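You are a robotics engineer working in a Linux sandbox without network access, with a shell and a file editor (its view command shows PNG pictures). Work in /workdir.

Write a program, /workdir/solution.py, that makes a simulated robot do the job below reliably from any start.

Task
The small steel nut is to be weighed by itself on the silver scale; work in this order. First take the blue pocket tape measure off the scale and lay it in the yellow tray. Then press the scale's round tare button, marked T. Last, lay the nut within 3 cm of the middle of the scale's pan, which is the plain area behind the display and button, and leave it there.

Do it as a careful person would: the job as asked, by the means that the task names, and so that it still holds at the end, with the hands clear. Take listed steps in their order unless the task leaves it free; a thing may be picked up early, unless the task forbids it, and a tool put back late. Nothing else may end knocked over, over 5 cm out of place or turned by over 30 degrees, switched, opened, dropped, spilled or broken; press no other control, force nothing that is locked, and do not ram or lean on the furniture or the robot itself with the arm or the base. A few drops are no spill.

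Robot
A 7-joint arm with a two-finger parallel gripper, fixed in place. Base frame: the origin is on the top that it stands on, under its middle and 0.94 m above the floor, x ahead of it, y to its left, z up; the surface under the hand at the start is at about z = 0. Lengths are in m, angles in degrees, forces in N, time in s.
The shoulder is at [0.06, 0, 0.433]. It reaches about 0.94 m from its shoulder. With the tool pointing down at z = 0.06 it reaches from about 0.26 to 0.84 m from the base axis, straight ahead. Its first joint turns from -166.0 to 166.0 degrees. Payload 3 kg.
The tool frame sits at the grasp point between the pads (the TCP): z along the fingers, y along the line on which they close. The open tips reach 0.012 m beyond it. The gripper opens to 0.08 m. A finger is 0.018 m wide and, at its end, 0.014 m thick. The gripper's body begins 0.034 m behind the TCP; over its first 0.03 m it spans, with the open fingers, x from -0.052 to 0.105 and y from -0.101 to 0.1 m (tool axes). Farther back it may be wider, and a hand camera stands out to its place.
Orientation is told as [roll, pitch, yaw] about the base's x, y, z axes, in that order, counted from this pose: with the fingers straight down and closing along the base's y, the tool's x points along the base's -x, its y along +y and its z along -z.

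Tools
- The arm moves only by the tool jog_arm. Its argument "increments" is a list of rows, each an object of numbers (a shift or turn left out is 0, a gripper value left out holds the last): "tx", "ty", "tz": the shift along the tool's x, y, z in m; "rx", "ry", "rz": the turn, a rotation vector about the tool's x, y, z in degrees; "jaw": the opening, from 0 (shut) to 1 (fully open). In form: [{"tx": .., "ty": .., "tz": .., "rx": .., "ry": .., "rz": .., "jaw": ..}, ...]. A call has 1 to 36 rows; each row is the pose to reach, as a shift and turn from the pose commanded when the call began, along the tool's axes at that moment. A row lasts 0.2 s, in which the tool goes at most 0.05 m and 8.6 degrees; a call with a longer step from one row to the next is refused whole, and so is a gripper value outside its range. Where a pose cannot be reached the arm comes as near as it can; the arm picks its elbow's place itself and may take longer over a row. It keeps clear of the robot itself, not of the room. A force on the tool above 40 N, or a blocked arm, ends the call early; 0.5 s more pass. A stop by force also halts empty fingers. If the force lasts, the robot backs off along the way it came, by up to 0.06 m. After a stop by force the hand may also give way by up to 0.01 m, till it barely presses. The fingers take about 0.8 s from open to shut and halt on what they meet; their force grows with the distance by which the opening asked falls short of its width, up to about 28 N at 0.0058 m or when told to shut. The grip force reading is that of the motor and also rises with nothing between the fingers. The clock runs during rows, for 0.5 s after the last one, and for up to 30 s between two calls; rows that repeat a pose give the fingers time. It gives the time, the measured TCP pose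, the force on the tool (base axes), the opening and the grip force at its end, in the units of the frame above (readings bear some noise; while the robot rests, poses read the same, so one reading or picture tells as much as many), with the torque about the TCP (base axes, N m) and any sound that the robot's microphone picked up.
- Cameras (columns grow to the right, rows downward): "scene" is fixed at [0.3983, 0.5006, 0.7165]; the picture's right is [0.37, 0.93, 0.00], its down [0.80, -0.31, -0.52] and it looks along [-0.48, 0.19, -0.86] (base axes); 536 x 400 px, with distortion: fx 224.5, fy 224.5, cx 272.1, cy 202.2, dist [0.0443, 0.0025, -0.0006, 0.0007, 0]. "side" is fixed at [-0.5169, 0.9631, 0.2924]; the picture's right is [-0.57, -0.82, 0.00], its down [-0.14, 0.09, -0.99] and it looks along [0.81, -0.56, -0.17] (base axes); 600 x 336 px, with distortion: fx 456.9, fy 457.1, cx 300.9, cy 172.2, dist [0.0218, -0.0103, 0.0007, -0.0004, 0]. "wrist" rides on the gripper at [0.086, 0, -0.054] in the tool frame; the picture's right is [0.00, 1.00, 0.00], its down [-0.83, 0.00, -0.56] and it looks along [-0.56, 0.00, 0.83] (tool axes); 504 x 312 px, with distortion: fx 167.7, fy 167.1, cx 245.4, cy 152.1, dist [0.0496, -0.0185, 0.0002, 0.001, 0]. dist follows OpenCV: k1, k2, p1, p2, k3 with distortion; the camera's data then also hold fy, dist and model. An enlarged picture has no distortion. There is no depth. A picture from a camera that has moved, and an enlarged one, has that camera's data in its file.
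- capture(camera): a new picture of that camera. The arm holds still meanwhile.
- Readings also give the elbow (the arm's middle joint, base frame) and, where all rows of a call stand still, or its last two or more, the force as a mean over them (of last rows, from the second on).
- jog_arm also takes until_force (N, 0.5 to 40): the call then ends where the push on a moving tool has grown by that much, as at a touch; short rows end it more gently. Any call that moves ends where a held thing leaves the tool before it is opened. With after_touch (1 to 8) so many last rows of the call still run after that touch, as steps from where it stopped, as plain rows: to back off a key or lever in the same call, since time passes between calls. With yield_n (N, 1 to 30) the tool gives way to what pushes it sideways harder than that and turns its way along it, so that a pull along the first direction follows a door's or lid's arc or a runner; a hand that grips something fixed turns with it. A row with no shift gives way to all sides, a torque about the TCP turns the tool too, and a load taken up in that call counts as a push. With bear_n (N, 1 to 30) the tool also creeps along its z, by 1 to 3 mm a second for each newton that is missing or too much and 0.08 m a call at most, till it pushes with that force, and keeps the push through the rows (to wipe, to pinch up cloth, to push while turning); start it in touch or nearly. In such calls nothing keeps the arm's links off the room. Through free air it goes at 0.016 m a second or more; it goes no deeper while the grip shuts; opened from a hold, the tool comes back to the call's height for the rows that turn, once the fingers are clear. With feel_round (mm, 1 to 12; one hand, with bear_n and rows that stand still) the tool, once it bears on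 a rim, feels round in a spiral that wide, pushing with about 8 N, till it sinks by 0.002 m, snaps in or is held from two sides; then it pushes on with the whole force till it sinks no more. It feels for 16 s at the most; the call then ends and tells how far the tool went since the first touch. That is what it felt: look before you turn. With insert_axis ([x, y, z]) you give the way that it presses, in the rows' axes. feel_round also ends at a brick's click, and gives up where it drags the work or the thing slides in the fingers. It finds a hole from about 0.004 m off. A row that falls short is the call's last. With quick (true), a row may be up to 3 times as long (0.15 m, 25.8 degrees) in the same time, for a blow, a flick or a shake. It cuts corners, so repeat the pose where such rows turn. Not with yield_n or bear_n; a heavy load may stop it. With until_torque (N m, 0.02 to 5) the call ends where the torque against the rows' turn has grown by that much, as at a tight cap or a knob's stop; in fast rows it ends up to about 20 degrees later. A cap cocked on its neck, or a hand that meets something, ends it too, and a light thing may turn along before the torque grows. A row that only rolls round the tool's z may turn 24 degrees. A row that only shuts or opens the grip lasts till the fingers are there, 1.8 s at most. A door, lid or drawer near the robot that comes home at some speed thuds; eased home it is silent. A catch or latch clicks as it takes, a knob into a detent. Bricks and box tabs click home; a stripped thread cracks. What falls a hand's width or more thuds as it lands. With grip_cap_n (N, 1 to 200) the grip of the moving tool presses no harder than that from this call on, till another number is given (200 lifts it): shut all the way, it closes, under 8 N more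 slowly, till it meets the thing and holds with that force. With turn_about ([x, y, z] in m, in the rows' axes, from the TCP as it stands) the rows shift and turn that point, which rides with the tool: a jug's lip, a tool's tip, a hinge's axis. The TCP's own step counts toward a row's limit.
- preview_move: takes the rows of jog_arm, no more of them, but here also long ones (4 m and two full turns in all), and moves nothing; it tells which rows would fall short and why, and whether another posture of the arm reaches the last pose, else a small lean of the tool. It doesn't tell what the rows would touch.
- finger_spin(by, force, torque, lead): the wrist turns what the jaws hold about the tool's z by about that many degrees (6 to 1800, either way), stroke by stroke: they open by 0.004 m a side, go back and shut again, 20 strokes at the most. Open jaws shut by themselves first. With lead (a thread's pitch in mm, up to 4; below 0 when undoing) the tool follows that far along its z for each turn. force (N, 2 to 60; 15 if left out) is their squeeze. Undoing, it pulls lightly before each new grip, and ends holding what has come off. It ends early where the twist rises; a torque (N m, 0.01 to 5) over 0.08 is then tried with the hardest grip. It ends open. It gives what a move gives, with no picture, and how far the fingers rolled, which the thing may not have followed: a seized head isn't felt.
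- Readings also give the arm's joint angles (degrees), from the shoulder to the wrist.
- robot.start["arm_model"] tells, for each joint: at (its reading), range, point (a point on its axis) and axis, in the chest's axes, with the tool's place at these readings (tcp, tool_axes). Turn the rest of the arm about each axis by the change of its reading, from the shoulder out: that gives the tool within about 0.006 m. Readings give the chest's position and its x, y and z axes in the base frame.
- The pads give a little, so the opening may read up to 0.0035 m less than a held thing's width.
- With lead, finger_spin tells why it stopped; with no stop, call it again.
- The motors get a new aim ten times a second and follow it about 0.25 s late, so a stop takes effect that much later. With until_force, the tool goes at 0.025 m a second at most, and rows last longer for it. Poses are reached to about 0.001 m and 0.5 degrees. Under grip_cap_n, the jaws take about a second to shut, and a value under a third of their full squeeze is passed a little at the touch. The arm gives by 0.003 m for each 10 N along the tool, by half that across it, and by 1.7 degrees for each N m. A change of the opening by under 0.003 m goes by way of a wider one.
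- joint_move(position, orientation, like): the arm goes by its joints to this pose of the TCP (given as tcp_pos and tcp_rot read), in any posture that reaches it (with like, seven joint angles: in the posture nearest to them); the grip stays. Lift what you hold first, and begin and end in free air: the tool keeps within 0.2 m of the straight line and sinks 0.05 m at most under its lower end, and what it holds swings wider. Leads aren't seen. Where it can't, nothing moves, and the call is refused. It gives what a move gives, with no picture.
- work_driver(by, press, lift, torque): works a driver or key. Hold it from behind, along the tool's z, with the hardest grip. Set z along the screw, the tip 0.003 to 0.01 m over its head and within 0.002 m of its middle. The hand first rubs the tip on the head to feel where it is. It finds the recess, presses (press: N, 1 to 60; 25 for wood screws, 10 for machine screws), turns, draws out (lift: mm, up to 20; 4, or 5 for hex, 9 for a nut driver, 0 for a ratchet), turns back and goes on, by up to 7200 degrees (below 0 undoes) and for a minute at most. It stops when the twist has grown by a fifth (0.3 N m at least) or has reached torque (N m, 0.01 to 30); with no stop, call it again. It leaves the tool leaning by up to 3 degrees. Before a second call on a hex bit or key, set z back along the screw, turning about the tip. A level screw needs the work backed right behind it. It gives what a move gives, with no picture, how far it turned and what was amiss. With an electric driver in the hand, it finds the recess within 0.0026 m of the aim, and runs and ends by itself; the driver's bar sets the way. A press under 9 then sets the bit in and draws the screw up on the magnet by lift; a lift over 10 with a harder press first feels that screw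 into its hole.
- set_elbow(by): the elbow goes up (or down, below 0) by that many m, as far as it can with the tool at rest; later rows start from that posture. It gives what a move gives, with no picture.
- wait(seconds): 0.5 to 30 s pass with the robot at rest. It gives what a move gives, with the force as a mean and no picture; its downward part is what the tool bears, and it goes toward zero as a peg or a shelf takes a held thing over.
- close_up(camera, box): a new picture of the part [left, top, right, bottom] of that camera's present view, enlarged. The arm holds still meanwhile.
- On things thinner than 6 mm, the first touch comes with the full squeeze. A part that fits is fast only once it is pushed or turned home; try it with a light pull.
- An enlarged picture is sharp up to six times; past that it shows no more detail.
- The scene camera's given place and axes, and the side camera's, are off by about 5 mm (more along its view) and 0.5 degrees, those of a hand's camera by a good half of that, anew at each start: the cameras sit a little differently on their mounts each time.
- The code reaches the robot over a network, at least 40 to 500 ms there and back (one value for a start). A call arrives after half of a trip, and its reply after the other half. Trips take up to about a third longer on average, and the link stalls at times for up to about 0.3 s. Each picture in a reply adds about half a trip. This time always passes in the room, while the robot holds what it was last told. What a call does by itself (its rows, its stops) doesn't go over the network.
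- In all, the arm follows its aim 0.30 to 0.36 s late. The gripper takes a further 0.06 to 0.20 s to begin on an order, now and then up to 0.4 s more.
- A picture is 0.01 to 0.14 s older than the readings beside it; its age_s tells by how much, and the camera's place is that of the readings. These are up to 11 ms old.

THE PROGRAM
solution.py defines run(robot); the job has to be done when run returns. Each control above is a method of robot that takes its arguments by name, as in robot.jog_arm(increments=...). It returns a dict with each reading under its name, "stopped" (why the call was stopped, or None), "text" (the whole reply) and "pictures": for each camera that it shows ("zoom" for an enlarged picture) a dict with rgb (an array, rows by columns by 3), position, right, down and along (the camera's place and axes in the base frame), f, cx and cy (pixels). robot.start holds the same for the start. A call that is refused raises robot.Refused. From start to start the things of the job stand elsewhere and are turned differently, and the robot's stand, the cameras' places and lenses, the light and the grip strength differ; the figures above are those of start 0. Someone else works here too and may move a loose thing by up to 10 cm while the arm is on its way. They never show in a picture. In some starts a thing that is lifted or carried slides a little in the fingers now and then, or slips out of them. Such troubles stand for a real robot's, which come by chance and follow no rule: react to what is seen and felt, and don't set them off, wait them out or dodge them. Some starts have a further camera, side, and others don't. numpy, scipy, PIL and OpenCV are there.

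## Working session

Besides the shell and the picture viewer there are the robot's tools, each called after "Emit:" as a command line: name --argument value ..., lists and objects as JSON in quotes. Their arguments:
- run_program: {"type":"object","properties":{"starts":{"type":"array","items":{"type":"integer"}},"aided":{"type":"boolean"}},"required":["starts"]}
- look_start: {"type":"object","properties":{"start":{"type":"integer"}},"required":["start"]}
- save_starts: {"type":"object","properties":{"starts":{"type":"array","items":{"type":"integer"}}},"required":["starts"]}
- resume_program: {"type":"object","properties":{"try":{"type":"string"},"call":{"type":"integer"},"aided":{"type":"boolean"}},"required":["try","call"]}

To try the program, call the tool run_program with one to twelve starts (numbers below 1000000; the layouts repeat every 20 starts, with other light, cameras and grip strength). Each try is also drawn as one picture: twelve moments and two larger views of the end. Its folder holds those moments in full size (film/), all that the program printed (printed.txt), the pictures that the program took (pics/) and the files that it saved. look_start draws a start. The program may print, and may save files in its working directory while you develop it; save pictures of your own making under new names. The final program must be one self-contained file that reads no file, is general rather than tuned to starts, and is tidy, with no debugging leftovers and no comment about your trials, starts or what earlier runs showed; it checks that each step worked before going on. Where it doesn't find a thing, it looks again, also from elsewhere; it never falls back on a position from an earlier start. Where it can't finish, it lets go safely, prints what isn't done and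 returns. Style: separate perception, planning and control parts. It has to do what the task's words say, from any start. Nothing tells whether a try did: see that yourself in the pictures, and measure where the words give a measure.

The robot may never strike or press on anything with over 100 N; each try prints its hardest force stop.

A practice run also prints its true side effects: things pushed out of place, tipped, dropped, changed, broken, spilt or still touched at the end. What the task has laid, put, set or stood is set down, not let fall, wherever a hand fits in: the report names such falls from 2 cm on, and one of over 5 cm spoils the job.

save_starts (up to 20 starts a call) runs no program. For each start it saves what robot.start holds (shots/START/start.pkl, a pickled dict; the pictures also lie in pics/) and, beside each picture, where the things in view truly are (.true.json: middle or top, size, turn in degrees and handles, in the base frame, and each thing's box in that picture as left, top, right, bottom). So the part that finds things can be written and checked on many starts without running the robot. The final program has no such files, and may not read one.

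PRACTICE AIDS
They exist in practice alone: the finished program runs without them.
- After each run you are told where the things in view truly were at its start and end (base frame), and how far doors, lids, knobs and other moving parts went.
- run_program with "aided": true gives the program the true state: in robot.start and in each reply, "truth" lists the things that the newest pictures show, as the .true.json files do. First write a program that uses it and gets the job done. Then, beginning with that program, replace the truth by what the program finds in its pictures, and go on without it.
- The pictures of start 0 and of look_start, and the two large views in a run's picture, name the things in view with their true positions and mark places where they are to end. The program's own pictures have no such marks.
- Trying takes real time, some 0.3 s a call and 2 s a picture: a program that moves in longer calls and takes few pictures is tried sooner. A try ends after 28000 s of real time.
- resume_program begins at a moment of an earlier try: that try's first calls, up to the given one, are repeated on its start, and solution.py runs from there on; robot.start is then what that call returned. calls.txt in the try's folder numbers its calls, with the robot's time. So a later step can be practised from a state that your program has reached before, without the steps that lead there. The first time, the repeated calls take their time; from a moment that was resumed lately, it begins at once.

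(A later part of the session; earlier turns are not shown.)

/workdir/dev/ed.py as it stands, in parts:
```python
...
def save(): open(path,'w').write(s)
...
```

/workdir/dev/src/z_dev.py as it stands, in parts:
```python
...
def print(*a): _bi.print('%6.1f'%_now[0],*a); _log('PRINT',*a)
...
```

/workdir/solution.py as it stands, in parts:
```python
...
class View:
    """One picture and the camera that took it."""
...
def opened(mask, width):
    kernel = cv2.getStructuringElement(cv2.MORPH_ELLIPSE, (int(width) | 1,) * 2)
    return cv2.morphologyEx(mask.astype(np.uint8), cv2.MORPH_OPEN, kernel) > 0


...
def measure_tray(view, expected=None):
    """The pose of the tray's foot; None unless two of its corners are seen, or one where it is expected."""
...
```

```bash
cd /workdir && cat dev/src/a_head.py dev/src/b_perc.py
```

```text
"""Weigh the nut: tape measure into the tray, press tare, nut onto the pan.

Lengths are in m, angles in degrees, forces in N, places in the base frame.
The parts: known shapes, geometry, perception, planning, control, and the job.
"""
from contextlib import suppress
from dataclasses import dataclass, replace
from functools import cached_property
from itertools import chain, product

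import cv2
import numpy as np
from scipy.optimize import least_squares
from scipy.spatial.transform import Rotation

# ---------------------------------------------------------------- known shapes

TAPE_SIZE = np.array([0.0655, 0.0655, 0.030])  # the case; lock and hook are on an x face
TAPE_WITH_HOOK = np.array([0.0815, 0.0655])  # the room it needs, whichever x face that is
TAPE_ROUNDING = 0.012
LABEL_RADIUS = 0.0257

TRAY_SIDE, TRAY_INSIDE, TRAY_RIM, TRAY_FLOOR = 0.157, 0.148, 0.035, 0.004

# The scale's frame lies in the middle of its display, x toward the button, y toward the pan.
SCALE_SIZE, SCALE_TOP = np.array([0.17, 0.22]), 0.018
SCALE_MIDDLE = np.array([0.0, 0.087, 0.0])
PAN_MIDDLE = np.array([0.0, 0.105, 0.0])
DISPLAY_SIZE = np.array([0.060, 0.024])
BUTTON_MIDDLE = np.array([0.055, 0.001, 0.003])
BUTTON_RADIUS = 0.009

NUT_CORNERS, NUT_FLATS, NUT_HEIGHT, NUT_BORE = 0.0185, 0.016, 0.008, 0.0087
NUT_SIZE = np.array([NUT_CORNERS, NUT_FLATS, NUT_HEIGHT])

JAW_SPAN = 0.08
FINGER_TIP, FINGER_WIDTH, FINGER_THICKNESS = 0.012, 0.018, 0.014
SHOULDER = np.array([0.06, 0.0])
REACH = (0.18, 0.92)  # things are looked for at these distances from the shoulder's axis

UP = np.array([0.0, 0.0, 1.0])
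TOOL_DOWN = np.diag([-1.0, 1.0, -1.0])


# -------------------------------------------------------------------- geometry

def turn(axis, angle):
    return Rotation.from_euler(axis, angle, degrees=True).as_matrix()


def wrap(angle, period=360.0):
    return (angle + period / 2) % period - period / 2


def heading(vector):
    return np.degrees(np.arctan2(vector[1], vector[0]))


def azimuth(point):
    return heading(point[:2] - SHOULDER)


def apart(a, b):
    """The level distance between two points."""
    return float(np.hypot(a[0] - b[0], a[1] - b[1]))


def at_height(point, z):
    return np.array([point[0], point[1], z])


def ring(count, radius=1.0, z=0.0):
    angles = np.arange(count) * 2 * np.pi / count
    return np.c_[radius * np.cos(angles), radius * np.sin(angles), np.full(count, z)]


def rounded_rectangle(size, rounding, z):
    """Points on the corners of a level rectangle."""
    corners = np.array(list(product((-1, 1), (-1, 1), (0,)))) * [size[0] / 2 - rounding, size[1] / 2 - rounding, 0]
    return (corners[:, None] + ring(16, rounding, z)).reshape(-1, 3)


def rounded_box(size, rounding):
    """Points on the corners of a box about its middle."""
    layers = []
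    for side, slope in product((-1, 1), np.radians([0, 22, 45, 68, 90])):
        inset = rounding * (1 - np.cos(slope))
        z = side * (size[2] / 2 - rounding * (1 - np.sin(slope)))
        layers.append(rounded_rectangle(size[:2] - 2 * inset, rounding - inset, z))
    return np.vstack(layers)


@dataclass
class Pose:
    position: np.ndarray
    axes: np.ndarray

    @classmethod
    def level(cls, position, yaw):
        return cls(np.array(position, float), turn("z", yaw))

    @property
    def yaw(self):
        return heading(self.axes[:, 0])

    @property
    def tilt(self):
        return np.degrees(np.arccos(min(1.0, abs(self.axes[2, 2]))))

    def to_base(self, points):
        return self.position + np.asarray(points) @ self.axes.T

    def to_local(self, points):
        return (np.asarray(points) - self.position) @ self.axes

    def shifted(self, shift):
        return Pose(self.position + shift, self.axes)

    def at_height(self, z):
        return Pose(at_height(self.position, z), self.axes)


@dataclass
class Block:
    """Something that stands on the bench: a level box."""
    pose: Pose
    half: np.ndarray
    top: float

    def beside(self, points):
        """The level distance of points from the block, below zero over it."""
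        excess = np.abs(self.pose.to_local(points)[..., :2]) - self.half
        return np.linalg.norm(np.maximum(excess, 0), axis=-1) + np.minimum(excess.max(-1), 0)

    def clearance(self, points):
        return float(np.maximum(self.beside(points), 3 * (points[:, 2] - self.top)).min())

# ------------------------------------------------------------------ perception

DIRECTIONS = ring(48)[:, :2]
TAPE_CASE = rounded_box(TAPE_SIZE, TAPE_ROUNDING)
TAPE_AND_MIRROR_IMAGE = np.vstack([TAPE_CASE, TAPE_CASE - UP * TAPE_SIZE[2]])  # as on the shiny pan
TAPE_UPPER_HALF = np.maximum(TAPE_CASE, [-1, 0, -1])  # of one that stands on edge, y up
TAPE_LABEL = ring(48, LABEL_RADIUS, TAPE_SIZE[2] / 2)
LABEL_WEIGHT = 3  # its edge is sharp, while shade blurs that of the case
TRAY_SHELL = np.vstack([rounded_rectangle([TRAY_SIDE] * 2, 0.012, TRAY_RIM),
                        rounded_rectangle([TRAY_INSIDE] * 2, 0.012, 0.002)])
DISPLAY_CORNERS = rounded_rectangle(DISPLAY_SIZE, 0.001, 0.0)


class View:
    """One picture and the camera that took it."""

    def __init__(self, picture, correction=0.0):
        self.rgb = np.asarray(picture["rgb"], np.float32)
        self.size = np.array(self.rgb.shape[1::-1])
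        self.origin = np.array(picture["position"], float) + correction
        self.axes = np.array([picture["right"], picture["down"], picture["along"]], float)
        self.focal = np.array([picture["f"], picture.get("fy") or picture["f"]], float)
        self.centre = np.array([picture["cx"], picture["cy"]], float)
        dist = picture.get("dist")
        self.dist = np.zeros(5) if dist is None else np.array(dist, float)

    def depth(self, points):
        return (np.asarray(points) - self.origin) @ self.axes[2]

    def pixels_for(self, length, point):
        """How many pixels a length spans at a point."""
        return length * self.focal[1] / max(self.depth(point), 0.01)

    def project(self, points):
        """Points in space -> points on the ideal image plane."""
        local = (np.asarray(points) - self.origin) @ self.axes.T
        return local[..., :2] / np.maximum(local[..., 2:], 1e-6)

    def to_pixels(self, points):
        x, y = np.moveaxis(np.clip(self.project(points), -9, 9), -1, 0)
        k1, k2, p1, p2, k3 = self.dist
        r2 = np.minimum(x * x + y * y, 4.0)
        gain = 1 + k1 * r2 + k2 * r2 ** 2 + k3 * r2 ** 3
        bent = np.stack([x * gain + 2 * p1 * x * y + p2 * (r2 + 2 * x * x),
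                         y * gain + 2 * p2 * x * y + p1 * (r2 + 2 * y * y)], -1)
        return bent * self.focal + self.centre

    def from_pixels(self, pixels):
        """Pixels -> points on the ideal image plane."""
        bent = ((np.asarray(pixels, float) - self.centre) / self.focal).reshape(-1, 1, 2)
        return cv2.undistortPointsIter(bent, np.eye(3), self.dist, None, None, (3, 30, 1e-9)).reshape(-1, 2)

    def on_plane(self, ideal, z):
        """Where the ray through an ideal image point meets a height; far off if it never does."""
        ray = np.r_[ideal, 1.0] @ self.axes
        return self.origin + ray * (z - self.origin[2]) / min(ray[2], -1e-6)

    def shows(self, points):
        pixels = self.to_pixels(points)
        return (self.depth(points) > 0) & np.all((pixels >= 1) & (pixels <= self.size - 2), -1)

    def sample(self, layer, points):
        """A layer's values where a two-dimensional array of points appears."""
        pixels = self.to_pixels(points).astype(np.float32)
        return cv2.remap(layer, pixels[..., 0], pixels[..., 1], cv2.INTER_LINEAR, borderMode=cv2.BORDER_REPLICATE)

    @cached_property
    def light(self):
        return np.log(cv2.GaussianBlur(self.rgb.mean(-1), (0, 0), 0.6) + 15)

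    @cached_property
    def chroma(self):
        """log(R/G) and log(B/G), with the picture's colour cast taken out."""
        logs = np.log(cv2.GaussianBlur(self.rgb, (0, 0), 0.7) + 10)
        chroma = logs[..., [0, 2]] - logs[..., [1]]
        grey = (np.abs(chroma).max(-1) < 0.25) & (self.rgb.min(-1) > 50) & (self.rgb.max(-1) < 250)
        cast = np.median(chroma[grey], 0) if grey.mean() > 0.05 else 0.0
        return np.moveaxis(chroma - cast, -1, 0)

    @cached_property
    def tape_blue(self):
        red, blue = self.chroma
        return (red < -0.28) & (blue > 0.14) & (blue < np.minimum(-1.1 * red, 0.64))

    @cached_property
    def tray_yellow(self):
        red, blue = self.chroma
        return (blue < -0.5) & (red > 0.03) & (red < -0.42 * blue)

    @cached_property
    def display_green(self):
        red, blue = (cv2.GaussianBlur(layer, (0, 0), 1.0) for layer in self.chroma)
        return (red + blue < -0.085) & (red > -0.25) & (blue > -0.25) & (np.maximum(red, blue) < -0.015)


class Outline:
    """The convex outline of a patch of pixels."""

    def __init__(self, view, pixels):
        self.view = view
        self.hull = cv2.convexHull(pixels.astype(np.int32))[:, 0]
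        ideal = view.from_pixels(self.hull)
        extents = ideal @ DIRECTIONS.T
        self.extent = extents.max(0)
        self.middle = 2 * self.extent @ DIRECTIONS / len(DIRECTIONS)
        on_border = np.any((self.hull < 2) | (self.hull > view.size - 3), 1)
        self.cut = on_border[extents.argmax(0)]

    def filled(self):
        return cv2.fillConvexPoly(np.zeros(self.view.size[::-1], np.uint8), self.hull, 1) > 0

    def misfit(self, least, most=None):
        """By how many mm the outline stands out beyond that of a model's points, in each direction.

        Given a second, larger model, anything between the two fits.
        """
        low, high = ((self.view.project(points) @ DIRECTIONS.T).max(0)
                     for points in (least, least if most is None else most))
        misfit = (self.extent - np.clip(self.extent, low, high)) * self.view.depth(least.mean(0)) * 1000
        return np.where(self.cut, np.maximum(misfit, 0), misfit)


def patches(mask, bridge=0, least=12):
    """The pixels of each connected patch of a mask, largest first; gaps up to bridge are crossed."""
    joined = cv2.dilate(mask.astype(np.uint8), np.ones((bridge + 1, bridge + 1), np.uint8))
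    count, labels = cv2.connectedComponents(joined)
    areas = np.bincount(labels[mask], minlength=count)
    return [np.argwhere(mask & (labels == label))[:, ::-1]
            for label in np.argsort(-areas)[:25] if areas[label] >= least]


def opened(mask, width):
    kernel = cv2.getStructuringElement(cv2.MORPH_ELLIPSE, (int(width) | 1,) * 2)
    return cv2.morphologyEx(mask.astype(np.uint8), cv2.MORPH_OPEN, kernel) > 0


def round_part(mask):
    """The pixels of the widest part of a mask, without its narrower offshoots."""
    def distance_inside(area):
        return cv2.distanceTransform(area.astype(np.uint8), cv2.DIST_L2, cv2.DIST_MASK_PRECISE)

    width = distance_inside(mask)
    radius = 0.75 * width.max()
    _, cores = cv2.connectedComponents((width >= radius).astype(np.uint8))
    off_core = cores != cores.flat[width.argmax()]
    return np.argwhere(mask & (distance_inside(off_core) <= radius))[:, ::-1]


def within_reach(point):
    return REACH[0] < apart(point, SHOULDER) < REACH[1]


def fit_pose(parts, guesses, freedoms=3):
    """Fit outlines to their models, from the best of several guesses; returns the pose and the misfit in mm.

    The freedoms are, in this order: x, y, yaw, z and two leans. An outline that is too small,
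    as that of a partly hidden thing is, counts for less than one that is too large.
    """
    def pose_of(values, guess):
        x, y, yaw, z, *lean = np.r_[values - 1.0, np.zeros(6 - freedoms)]
        axes = Rotation.from_rotvec([*lean, 0], degrees=True).as_matrix() @ turn("z", yaw) @ guess.axes
        return Pose(guess.position + np.array([x, y, z]) / 1000, axes)

    def misfits(pose):
        return np.concatenate([outline.misfit(*map(pose.to_base, models)) for outline, *models in parts])

    def costs(values, guess):
        misfit = misfits(pose_of(values, guess))
        return np.where(misfit > 0, misfit, -np.log1p(np.abs(misfit)))

    fits = [(least_squares(costs, np.ones(freedoms), args=(guess,), loss="soft_l1", max_nfev=50), guess)
            for guess in guesses]
    best, guess = min(fits, key=lambda fit: fit[0].cost)
    pose = pose_of(best.x, guess)
    return pose, float(np.abs(misfits(pose)).mean())


def turned(place, *yaws):
    return [Pose.level(place, yaw) for yaw in yaws]


def grid(pose, half, step):
    """A two-dimensional array of points in a pose's plane; rows go along y, columns along x."""
    xs, ys = (np.arange(-round(extent / step), round(extent / step) + 1) * step for extent in half)
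    return pose.to_base(np.stack([*np.meshgrid(xs, ys), np.zeros((len(ys), len(xs)))], -1))


def dark_discs(view, pose, half, step, inner, outer):
    """Middles of discs that are darker at radius inner than at outer all round: (point, contrast), best first."""
    points = grid(pose, half, step)
    light = view.sample(view.light, points)

    def moved(offset):
        shift = np.float32([[1, 0, -offset[0] / step], [0, 1, -offset[1] / step]])
        return cv2.warpAffine(light, shift, light.shape[::-1], borderMode=cv2.BORDER_REPLICATE)

    steps = np.sort([moved(outer * way) - moved(inner * way) for way in ring(12)], 0)
    contrast = np.where(view.shows(points), steps[1:6].mean(0), 0)
    window = np.ones((2 * round(outer / step) + 1,) * 2, np.uint8)
    peaks = np.argwhere((contrast == cv2.dilate(contrast, window)) & (contrast > 0.03))
    return sorted(((points[row, col], float(contrast[row, col])) for row, col in peaks), key=lambda peak: -peak[1])


def settled(view, pose, size, floors):
    """A box's pose moved along the line of sight of its top face till it rests on the highest floor there."""
    top = pose.to_base(UP * size / 2)
    foot = pose.to_base(-np.sign(pose.axes[2].round(3)) * size / 2)

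    def shift_onto(height):
        return view.on_plane(view.project(top), height + top[2] - foot[2]) - top

    under = [floor.top for floor in floors if floor.beside(foot + shift_onto(floor.top)) < -0.003]
    return pose.shifted(shift_onto(max(under, default=0.0)))


def rough_tapes(view):
    """Places that may be the tape measure's, best first: light blue and of its size."""
    found = []
    for pixels in patches(view.tape_blue, bridge=3):
        outline = Outline(view, pixels)
        place = view.on_plane(outline.middle, SCALE_TOP + TAPE_SIZE[2] / 2)
        if within_reach(place) and outline.cut.mean() < 0.4:
            pose, misfit = fit_pose([(outline, TAPE_CASE)], turned(place, 0, 45))
            if misfit < 12:
                found.append((misfit, pose.position))
    return [place for _, place in sorted(found, key=lambda entry: entry[0])]


def case_outlines(view, near):
    """Outlines that may be the tape measure's; its label may cut corners off, so ever wider gaps are bridged."""
    blue = opened(view.tape_blue, view.pixels_for(0.001, near))
    return [Outline(view, pixels) for bridge in (0.003, 0.015, 0.035)
            for pixels in patches(blue, round(view.pixels_for(bridge, near)), least=200)[:2]]


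def fit_with_label(view, case, near):
    """The pose that fits the case's outline and the round label within it, and the misfit in mm."""
    pixels = round_part(case.filled() & ~view.tape_blue)
    if len(pixels) < view.pixels_for(LABEL_RADIUS, near) ** 2 / 2:
        return None, np.inf
    label = Outline(view, pixels)
    top = view.on_plane(label.middle, near[2] + TAPE_SIZE[2] / 2)
    parts = [(case, TAPE_CASE, TAPE_AND_MIRROR_IMAGE)] + LABEL_WEIGHT * [(label, TAPE_LABEL)]
    return fit_pose(parts, turned(top - UP * TAPE_SIZE[2] / 2, 0, 45), freedoms=6)


def measure_tape(view, near, floors):
    """The pose of the tape measure's case, x along its plain sides; None if it is not there."""
    cases = case_outlines(view, near)
    pose, misfit = None, np.inf
    for case in cases:
        if misfit > 0.7:
            pose, misfit = min((pose, misfit), fit_with_label(view, case, near), key=lambda fit: fit[1])
    if misfit < 1.5:
        pose = along_lettering(view, pose)
        resting = settled(view, Pose.level(pose.position, pose.yaw) if pose.tilt < 7 else pose, TAPE_SIZE, floors)
        aloft = pose.position[2] - resting.position[2]
        if abs(aloft) < TRAY_RIM + 0.008:
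            return resting if aloft < 0.008 else pose
    return overturned_tape(view, cases[0], floors) if cases else None


def overturned_tape(view, case, floors):
    """The pose of a tape measure that lies on its label or stands on edge, from its outline alone; or None.

    Light from the tray takes the blue out of the lower part of one that stands.
    """
    def fit(axes, yaws, seen):
        place = view.on_plane(case.middle, TAPE_SIZE[2])
        guesses = [settled(view, Pose(place, turn("z", yaw) @ axes), TAPE_SIZE, floors) for yaw in yaws]
        return fit_pose([(case, seen, TAPE_CASE)], guesses)

    fits = fit(np.eye(3), (0, 45), TAPE_CASE), fit(turn("x", 90), (0, 45, 90, 135), TAPE_UPPER_HALF)
    pose, misfit = min(fits, key=lambda entry: entry[1])
    return pose if misfit < 1.0 and case.cut.mean() < 0.3 else None


def along_lettering(view, tape):
    """The tape's pose turned by a quarter if need be, so that x runs along the lettering on its label."""
    light = view.sample(view.light, grid(tape.shifted(tape.axes[:, 2] * TAPE_SIZE[2] / 2), (0.016, 0.016), 0.0005))
    ink = np.argwhere(light < np.median(light) - 0.2)
    if len(ink) > 20 and ink[:, 0].std() > ink[:, 1].std():
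        return Pose(tape.position, tape.axes @ turn("z", 90))
    return tape


def measure_sag(view, expected):
    """How much lower than expected the held tape measure looks, by the near half of its outline; None if unseen."""
    for pixels in patches(opened(view.tape_blue, 7), bridge=3, least=1500)[:1]:
        case = Outline(view, pixels)
        case.cut |= DIRECTIONS[:, 1] > 0.01
        pose, misfit = fit_pose([(case, TAPE_CASE)], [expected], freedoms=4)
        if misfit < 1.5:
            return expected.position[2] - pose.position[2]
    return None


def measure_tray(view, expected=None):
    """The pose of the tray's foot; None unless two of its corners are seen, or one where it is expected."""
    for pixels in patches(opened(view.tray_yellow, 3), bridge=5, least=80)[:5]:
        outline = Outline(view, pixels)
        rim = np.float32([view.on_plane(ideal, TRAY_RIM)[:2] for ideal in view.from_pixels(outline.hull)])
        middle, size, yaw = cv2.minAreaRect(rim)
        if not within_reach(middle) or cv2.contourArea(rim) < 0.3 * TRAY_SIDE ** 2:
            continue
        box, slack = Pose.level([*middle, 0], yaw), (TRAY_SIDE - np.array(size)) / 2
        guesses = [Pose.level(box.to_base([*(slack * corner), 0]), yaw) for corner in product((-1, 1), repeat=2)]
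        pose, _ = fit_pose([(outline, TRAY_SHELL)], guesses + turned(box.position, yaw + 30, yaw + 60))
        misfit = outline.misfit(pose.to_base(TRAY_SHELL))
        needed = 0.2 if expected and apart(pose.position, expected.position) < 0.025 else 0.4
        if misfit.max() < 10 and np.mean((np.abs(misfit) < 4) & ~outline.cut) > needed:
            return pose
    return None


def measure_scale(view):
    """The scale's pose, from its pale green display and the dark button beside it; None if they are not seen.

    Glare may bleach one end of the display, so it is the button that fixes the place along it.
    """
    found = []
    for pixels in patches(opened(view.display_green, 3), bridge=3, least=40)[:8]:
        outline = Outline(view, pixels)
        place = view.on_plane(outline.middle, SCALE_TOP)
        if not within_reach(place):
            continue
        display, misfit = fit_pose([(outline, DISPLAY_CORNERS)], turned(place, 0, 60, 120))
        if misfit > 11:
            continue
        for yaw in (display.yaw, display.yaw + 180):
            expected = Pose.level(Pose.level(place, yaw).to_base(BUTTON_MIDDLE), yaw)
            discs = dark_discs(view, expected, (0.032, 0.02), 0.0004, 0.8 * BUTTON_RADIUS, 1.25 * BUTTON_RADIUS)
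            for button, contrast in discs[:1]:
                axes = turn("z", heading(button - display.position) - heading(BUTTON_MIDDLE))
                scale = Pose(button - axes @ BUTTON_MIDDLE, axes)
                if contrast > 0.15 and outline.misfit(scale.to_base(DISPLAY_CORNERS)).max() < 5:
                    found.append((contrast, scale))
    return max(found, key=lambda entry: entry[0])[1] if found else None


def display_glyphs(view, scale):
    """How many signs the display shows: two for "0 g", three or more for the weight of a thing here."""
    light = view.sample(view.light, grid(scale, DISPLAY_SIZE / 2 - 0.0025, 0.00025))
    paper, darkest = np.percentile(light, [70, 1])
    return len(patches(light < (paper + darkest) / 2, least=100))


def nut_likeness(view, hole):
    """How much brighter a colourless ring of the nut's size is than both its bore and the shade round it."""
    points = hole + np.array([0.0015, 0.003, 0.0063, 0.0105])[:, None, None] * ring(24)
    tint = np.abs(np.median([view.sample(layer, points) for layer in view.chroma], -1)).max(0)
    if tint[2] > 0.13 or tint.max() > 0.25 or not view.shows(points).all():
        return 0.0
    *bore, face, shade = view.sample(view.light, points)
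    return min(np.percentile(face, 15) - np.percentile(bore, 75), 2.5 * np.median(face - shade))


def rough_nuts(view, around):
    """Places that may be the nut's, best first."""
    discs = dark_discs(view, Pose.level(at_height(around, NUT_HEIGHT), 0), (0.4, 0.4), 0.001, 0.002, 0.0063)
    scored = [(nut_likeness(view, hole), hole) for hole, _ in discs[:200] if within_reach(hole)]
    return [hole - UP * NUT_HEIGHT / 2 for likeness, hole in sorted(scored, key=lambda entry: -entry[0])
            if likeness > 0.17]


def hexagon_turn(view, top):
    """The yaw of a corner of the hexagon round a point, from the directions of its edges."""
    points = grid(Pose.level(top, 0), (NUT_FLATS, NUT_FLATS), 0.0002)
    down, right = np.gradient(cv2.GaussianBlur(view.sample(view.light, points), (0, 0), 1.0))
    slope, offset = right + 1j * down, (points - top)[..., :2] @ [1, 1j]
    facing_out = np.abs(np.cos(np.angle(slope) - np.angle(offset))) > 0.7
    weight = np.abs(slope) ** 2 * facing_out * (np.abs(offset) > 0.47 * NUT_FLATS) * (np.abs(offset) < 0.75 * NUT_FLATS)
    return np.angle((weight * np.exp(6j * np.angle(slope))).sum(), deg=True) / 6 + 30


def measure_nut(view, near, floors):
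    """The pose of the nut's middle, x toward a corner, if it lies near that point; else None."""
    top = Pose.level(near + UP * NUT_HEIGHT / 2, 0)
    for hole, _ in dark_discs(view, top, (0.03, 0.03), 0.0002, 0.42 * NUT_BORE, 0.6 * NUT_BORE)[:3]:
        if nut_likeness(view, hole) > 0.28:
            return settled(view, Pose.level(at_height(hole, near[2]), hexagon_turn(view, hole)), NUT_SIZE, floors)
    return None


def mount_error(hand_axes, places):
    """The level shift of the hand camera, in the tool frame, with which looks from several sides agree on
    one place; also the largest disagreement that is left."""
    lhs = np.vstack([np.c_[-axes[:2, :2], np.eye(2)] for axes in hand_axes])
    rhs = np.concatenate([place[:2] for place in places])
    solution = np.linalg.lstsq(lhs, rhs, rcond=None)[0]
    return at_height(solution, 0.0), float(np.abs(lhs @ solution - rhs).max())


def is_propped(tape):
    return 10 < tape.tilt < 80


def lies_in(tape, tray):
    """Whether the tape measure is wholly within the tray's walls and down on its floor, not propped up."""
    case = tray.to_local(tape.to_base(TAPE_CASE))
    inside = np.abs(case[:, :2]).max() < TRAY_INSIDE / 2 + 0.005 and case[:, 2].min() < TRAY_FLOOR + 0.008
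    return inside and not is_propped(tape)
```

```bash
cd /workdir && ls runs/027_start1006/pics | tr '\n' ' '; cut -c1-220 runs/027_start1006/calls.txt | sed -n 150,290p | tr '\n' ';'; ls dev; cat dev/src/z_dev.py
```

```text
000_scene.json 000_scene.png 000_side.json 000_side.png 000_wrist.json 000_wrist.png 001_scene.json 001_scene.png 002_zoom.json 002_zoom.png 007_wrist.json 007_wrist.png 008_zoom.json 008_zoom.png 010_wrist.json 010_wrist.png 011_zoom.json 011_zoom.png 013_zoom.json 013_zoom.png 015_wrist.json 015_wrist.png 016_zoom.json 016_zoom.png 017_zoom.json 017_zoom.png 020_zoom.json 020_zoom.png 023_zoom.json 023_zoom.png 025_zoom.json 025_zoom.png 028_zoom.json 028_zoom.png 031_zoom.json 031_zoom.png 033_zoom.json 033_zoom.png 036_zoom.json 036_zoom.png 038_zoom.json 038_zoom.png 041_zoom.json 041_zoom.png 043_zoom.json 043_zoom.png 046_zoom.json 046_zoom.png 049_zoom.json 049_zoom.png 051_wrist.json 051_wrist.png 054_zoom.json 054_zoom.png 057_zoom.json 057_zoom.png 061_scene.json 061_scene.png 063_wrist.json 063_wrist.png 066_wrist.json 066_wrist.png 070_wrist.json 070_wrist.png 071_scene.json 071_scene.png 074_wrist.json 074_wrist.png 075_scene.json 075_scene.png 078_wrist.json 078_wrist.png 079_scene.json 079_scene.png 082_wrist.json 082_wrist.png 083_scene.json 083_scene.png 086_wrist.json 086_wrist.png 087_scene.json 087_scene.png 090_wrist.json 090_wrist.png 091_scene.json 091_scene.png 103_zoom.json 103_zoom.png 104_wrist.json 104_wrist.png 107_zoom.json 107_zoom.png 110_zoom.json 110_zoom.png 114_scene.json 114_scene.png 116_wrist.json 116_wrist.png 118_wrist.json 118_wrist.png 122_wrist.json 122_wrist.png 123_scene.json 123_scene.png 126_wrist.json 126_wrist.png 127_scene.json 127_scene.png 130_wrist.json 130_wrist.png 131_scene.json 131_scene.png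 134_wrist.json 134_wrist.png 135_scene.json 135_scene.png 138_wrist.json 138_wrist.png 139_scene.json 139_scene.png 142_wrist.json 142_wrist.png 143_scene.json 143_scene.png 154_zoom.json 154_zoom.png 155_wrist.json 155_wrist.png 158_zoom.json 158_zoom.png 160_zoom.json 160_zoom.png 164_scene.json 164_scene.png 166_wrist.json 166_wrist.png 173_zoom.json 173_zoom.png 175_zoom.json 175_zoom.png 177_zoom.json 177_zoom.png 178_wrist.json 178_wrist.png 181_zoom.json 181_zoom.png 184_zoom.json 184_zoom.png 187_scene.json 187_scene.png 189_wrist.json 189_wrist.png 191_wrist.json 191_wrist.png 194_wrist.json 194_wrist.png 195_scene.json 195_scene.png 198_wrist.json 198_wrist.png 199_scene.json 199_scene.png 202_wrist.json 202_wrist.png 203_scene.json 203_scene.png 206_wrist.json 206_wrist.png 207_scene.json 207_scene.png 210_wrist.json 210_wrist.png 211_scene.json 211_scene.png 214_wrist.json 214_wrist.png 215_scene.json 215_scene.png 224_zoom.json 224_zoom.png 225_wrist.json 225_wrist.png 228_zoom.json 228_zoom.png 230_zoom.json 230_zoom.png 234_scene.json 234_scene.png 236_wrist.json 236_wrist.png 238_wrist.json 238_wrist.png 241_wrist.json 241_wrist.png 242_scene.json 242_scene.png 245_wrist.json 245_wrist.png 248_wrist.json 248_wrist.png 255_zoom.json 255_zoom.png 256_wrist.json 256_wrist.png 258_zoom.json 258_zoom.png 260_zoom.json 260_zoom.png 263_zoom.json 263_zoom.png 265_zoom.json 265_zoom.png 273_zoom.json 273_zoom.png 274_zoom.json 274_zoom.png 277_zoom.json 277_zoom.png 279_zoom.json 279_zoom.png 282_zoom.json 282_zoom.png 285_zoom.json 285_zoom.png 287_zoom.json 287_zoom.png 288_wrist.json 288_wrist.png 289_zoom.json 289_zoom.png 291_zoom.json 291_zoom.png 293_zoom.json 293_zoom.png 296_zoom.json 296_zoom.png 298_zoom.json 298_zoom.png 306_wrist.json 306_wrist.png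 313_zoom.json 313_zoom.png 315_zoom.json 315_zoom.png 318_zoom.json 318_zoom.png 319_wrist.json 319_wrist.png 150 249.5 s jog_arm;151 249.9 s close_up;152 251.9 s jog_arm;153 252.3 s close_up;154 253.0 s capture;155 253.8 s preview_move;156 256.2 s jog_arm;157 256.6 s close_up;158 259.6 s jog_arm;159 260.1 s close_up;160 265.4 s jog_arm;161 267.5 s jog_arm;162 267.9 s capture;163 268.9 s preview_move;164 269.3 s capture;165 273.2 s jog_arm;166 273.6 s capture;167 274.3 s preview_move;168 279.0 s jog_arm;169 279.4 s capture;170 280.1 s capture;171 281.2 s preview_move;172 283.0 s jog_arm;173 283.4 s capture;174 284.1 s capture;175 285.1 s preview_move;176 286.9 s jog_arm;177 287.4 s capture;178 288.2 s capture;179 289.3 s preview_move;180 291.1 s jog_arm;181 291.5 s capture;182 292.3 s capture;183 293.4 s preview_move;184 295.3 s jog_arm;185 295.7 s capture;186 296.5 s capture;187 297.3 s preview_move;188 299.2 s jog_arm;189 299.6 s capture;190 300.3 s capture;191 306.9 s jog_arm;192 313.1 s jog_arm;193 314.5 s jog_arm;194 317.1 s jog_arm;195 319.0 s jog_arm;196 320.2 s jog_arm;197 322.8 s jog_arm;198 323.2 s close_up;199 324.0 s capture;200 324.7 s preview_move;201 327.1 s jog_arm;202 327.5 s close_up;203 330.5 s jog_arm;204 330.9 s close_up;205 336.7 s jog_arm;206 338.7 s jog_arm;207 339.1 s capture;208 340.0 s preview_move;209 340.4 s capture;210 344.3 s jog_arm;211 344.7 s capture;212 345.5 s preview_move;213 350.1 s jog_arm;214 350.5 s capture;215 351.4 s capture;216 352.4 s preview_move;217 354.2 s jog_arm;218 354.6 s capture;219 355.4 s preview_move;220 357.4 s jog_arm;221 357.8 s capture;222 364.1 s jog_arm;223 365.5 s jog_arm;224 368.1 s jog_arm;225 369.6 s jog_arm;226 372.6 s jog_arm;227 373.0 s close_up;228 373.7 s capture;229 378.1 s jog_arm;230 378.6 s close_up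;231 380.5 s jog_arm;232 380.9 s close_up;233 381.6 s preview_move;234 383.2 s jog_arm;235 383.7 s close_up;236 386.8 s jog_arm;237 387.2 s close_up;238 389.4 s jog_arm;239 392.2 s jog_arm;240 395.2 s jog_arm;241 397.6 s jog_arm;242 399.7 s jog_arm;243 401.3 s jog_arm;244 401.7 s close_up;245 402.4 s close_up;246 404.0 s jog_arm;247 406.4 s jog_arm;248 406.8 s close_up;249 408.7 s jog_arm;250 409.1 s close_up;251 409.8 s preview_move;252 412.5 s jog_arm;253 412.9 s close_up;254 415.6 s jog_arm;255 416.0 s close_up;256 418.1 s jog_arm;257 418.5 s close_up;258 419.2 s capture;259 420.3 s close_up;260 422.8 s jog_arm;261 423.2 s close_up;262 425.1 s jog_arm;263 425.6 s close_up;264 426.3 s preview_move;265 429.7 s jog_arm;266 430.1 s close_up;267 432.9 s jog_arm;268 433.2 s close_up;269 435.3 s jog_arm;270 439.4 s jog_arm;271 441.0 s jog_arm;272 442.4 s jog_arm;273 442.8 s preview_move;274 448.4 s jog_arm;275 448.9 s capture;276 453.1 s jog_arm;277 454.5 s jog_arm;278 456.9 s jog_arm;279 458.8 s jog_arm;280 460.4 s jog_arm;281 460.8 s close_up;282 463.5 s jog_arm;283 463.9 s close_up;284 465.4 s jog_arm;285 469.4 s jog_arm;286 469.9 s close_up;287 470.6 s capture;288 472.2 s jog_arm;289 473.4 s jog_arm;290 475.6 s jog_arm;build.sh
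cam.py
col.py
collect1.py
e30.py
e31.py
e32.py
e33.py
e34.py
e35.py
e36.py
ed.py
explore1.py
explore2.py
final.py
final_v1.py
kin.py
pt.py
sh2.py
sheet.py
show.py
src
t1.py
t10.py
t11.py
t12.py
t13.py
t14.py
t15.py
t16.py
t17.py
t18.py
t19.py
t2.py
t20.py
t21.py
t22.py
t23.py
t3.py
t4.py
t5.py
t6.py
t7.py
t8.py
t9.py
unw2.py
unwind.py
v


# ---- development trailer (not part of the final program)
import pickle as _pk, time as _time, traceback as _tb, builtins as _bi
_run=run
_LOG=open('log.txt','w'); _T={}; _REC=[]; _now=[0]
def _log(*a): _bi.print('%6.1f'%_now[0],*a,file=_LOG,flush=True)
def print(*a): _bi.print('%6.1f'%_now[0],*a); _log('PRINT',*a)
np.set_printoptions(precision=4,suppress=True,linewidth=200)
class _Spy:
    def __init__(s,r): s.r=r; s.start=r.start; s.Refused=r.Refused; s.n=0; s.pics=0; s.pv=0
    def __getattr__(s,name):
        def call(**k):
            s.n+=1
            try: r=getattr(s.r,name)(**k)
            except s.r.Refused as e: _log(s.n,name,'REFUSED',e); raise
            for t in r.get('truth') or []: _T[t['name']]=t
            if 'time_s' in r: _now[0]=r['time_s']
            if 'tcp_pos' in r:
                rows=k.get('increments',[])
                _log(s.n,name,len(rows),{a:b for a,b in k.items() if a not in('increments','like','position','orientation')},rows[0] if len(rows)==1 else '',r['tcp_pos'],r['tcp_rot'],'F',r.get('mean force',r['contact_force']),'gap',r['finger_gap'],r['stopped'] or '','SHORT' if 'out of reach' in r['text'] else '', [l for l in r['text'].split('\n') if 'sound' in l or 'heard' in l] or '')
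                if 'bear_n' in k: _log(r['text'].replace('\n',' | '))
            elif name=='preview_move': s.pv+=1; _log(s.n,name,r['text'][:130].replace('\n',' '))
            else:
                s.pics+=1; _REC.append((s.n,name,k,list(r['pictures'].values())[0],dict(_T))); _log(s.n,name,k)
            return r
        return call
_TN={'measure_tape':('pocket tape measure','centre',180),'measure_tray':('yellow to test tray','top',90),'measure_scale':('parts scale pan','top',360),'measure_nut':('nut','centre',60)}
def _wrap(fn):
    f=globals()[fn]
    def g(*a,**k):
        r=f(*a,**k)
        if fn in _TN and r is not None:
            n,key,per=_TN[fn]; t=_T.get(n); p=r.to_base(PAN_MIDDLE) if fn=='measure_scale' else r.position
            _log('     ',fn,p,'yaw %.1f tilt %.1f'%(r.yaw,r.tilt),*(('err',(Pose.level(t[key],t['yaw']).to_local(p)*1000).round(1),round(wrap(r.yaw-t['yaw'],per),1),'truetilt',t.get('tilt')) if t else ()))
        else: _log('     ',fn,r)
        return r
    globals()[fn]=g
for _n in list(_TN)+['mount_error','display_glyphs','measure_sag']: _wrap(_n)
def run(robot):
    t0=_time.time(); spy=_Spy(robot)
    for t in robot.start.get('truth') or []: _T[t['name']]=t
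    try: _run(spy)
    except Exception: _log(_tb.format_exc()); raise
    finally:
        _pk.dump(_REC,open('rec.pkl','wb')); print('calls',spy.n,'pics',spy.pics,'previews',spy.pv,'real %.0f cpu %.0f'%(_time.time()-t0,_time.process_time()))
```

```bash
cd /workdir && cat runs/027_start1006/pics/070_wrist.json | head -c 900; echo; cat > dev/t24.py <<'EOF'
import sys, json, numpy as np, cv2
from PIL import Image
sys.path.insert(0,'/workdir')
import solution as S
np.set_printoptions(precision=4,suppress=True,linewidth=200)
d='runs/027_start1006/pics/'
def load(n):
    j=json.load(open(d+n+'.json')); j['rgb']=np.array(Image.open(d+n+'.png').convert('RGB')); return j
ims=[]
for n in ['051_wrist','066_wrist','070_wrist','194_wrist','241_wrist','245_wrist']:
    p=load(n); v=S.View(p)
    m=S.opened(v.tray_yellow,3)
    a=p['rgb'].copy(); b=a.copy(); b[m]=(255,0,255)
    ims.append(np.hstack([a,b]))
    print(n, S.measure_tray(v), v.origin)
Image.fromarray(np.vstack([np.hstack(ims[i:i+2]) for i in (0,2,4)])).save('dev/v/t24.png')
EOF
python3 dev/t24.py
```

```text
{"position": [-0.0313, 0.395, 0.1153], "right": [-0.7248, 0.689, 0.0031], "down": [0.5704, 0.5976, 0.5636], "along": [0.3863, 0.4102, -0.8261], "f": 167.7, "cx": 245.4, "cy": 152.1, "fy": 167.1, "dist": [0.0496, -0.0185, 0.0002, 0.001, 0], "model": "radial", "age_s": 0.036}
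051_wrist None [0.3661 0.6025 0.1753]
066_wrist None [0.1214 0.4828 0.1159]
070_wrist None [-0.0313  0.395   0.1153]
194_wrist None [-0.0277  0.3923  0.1186]
241_wrist None [-0.0278  0.3926  0.1151]
245_wrist None [-0.0285  0.3923  0.1161]
```

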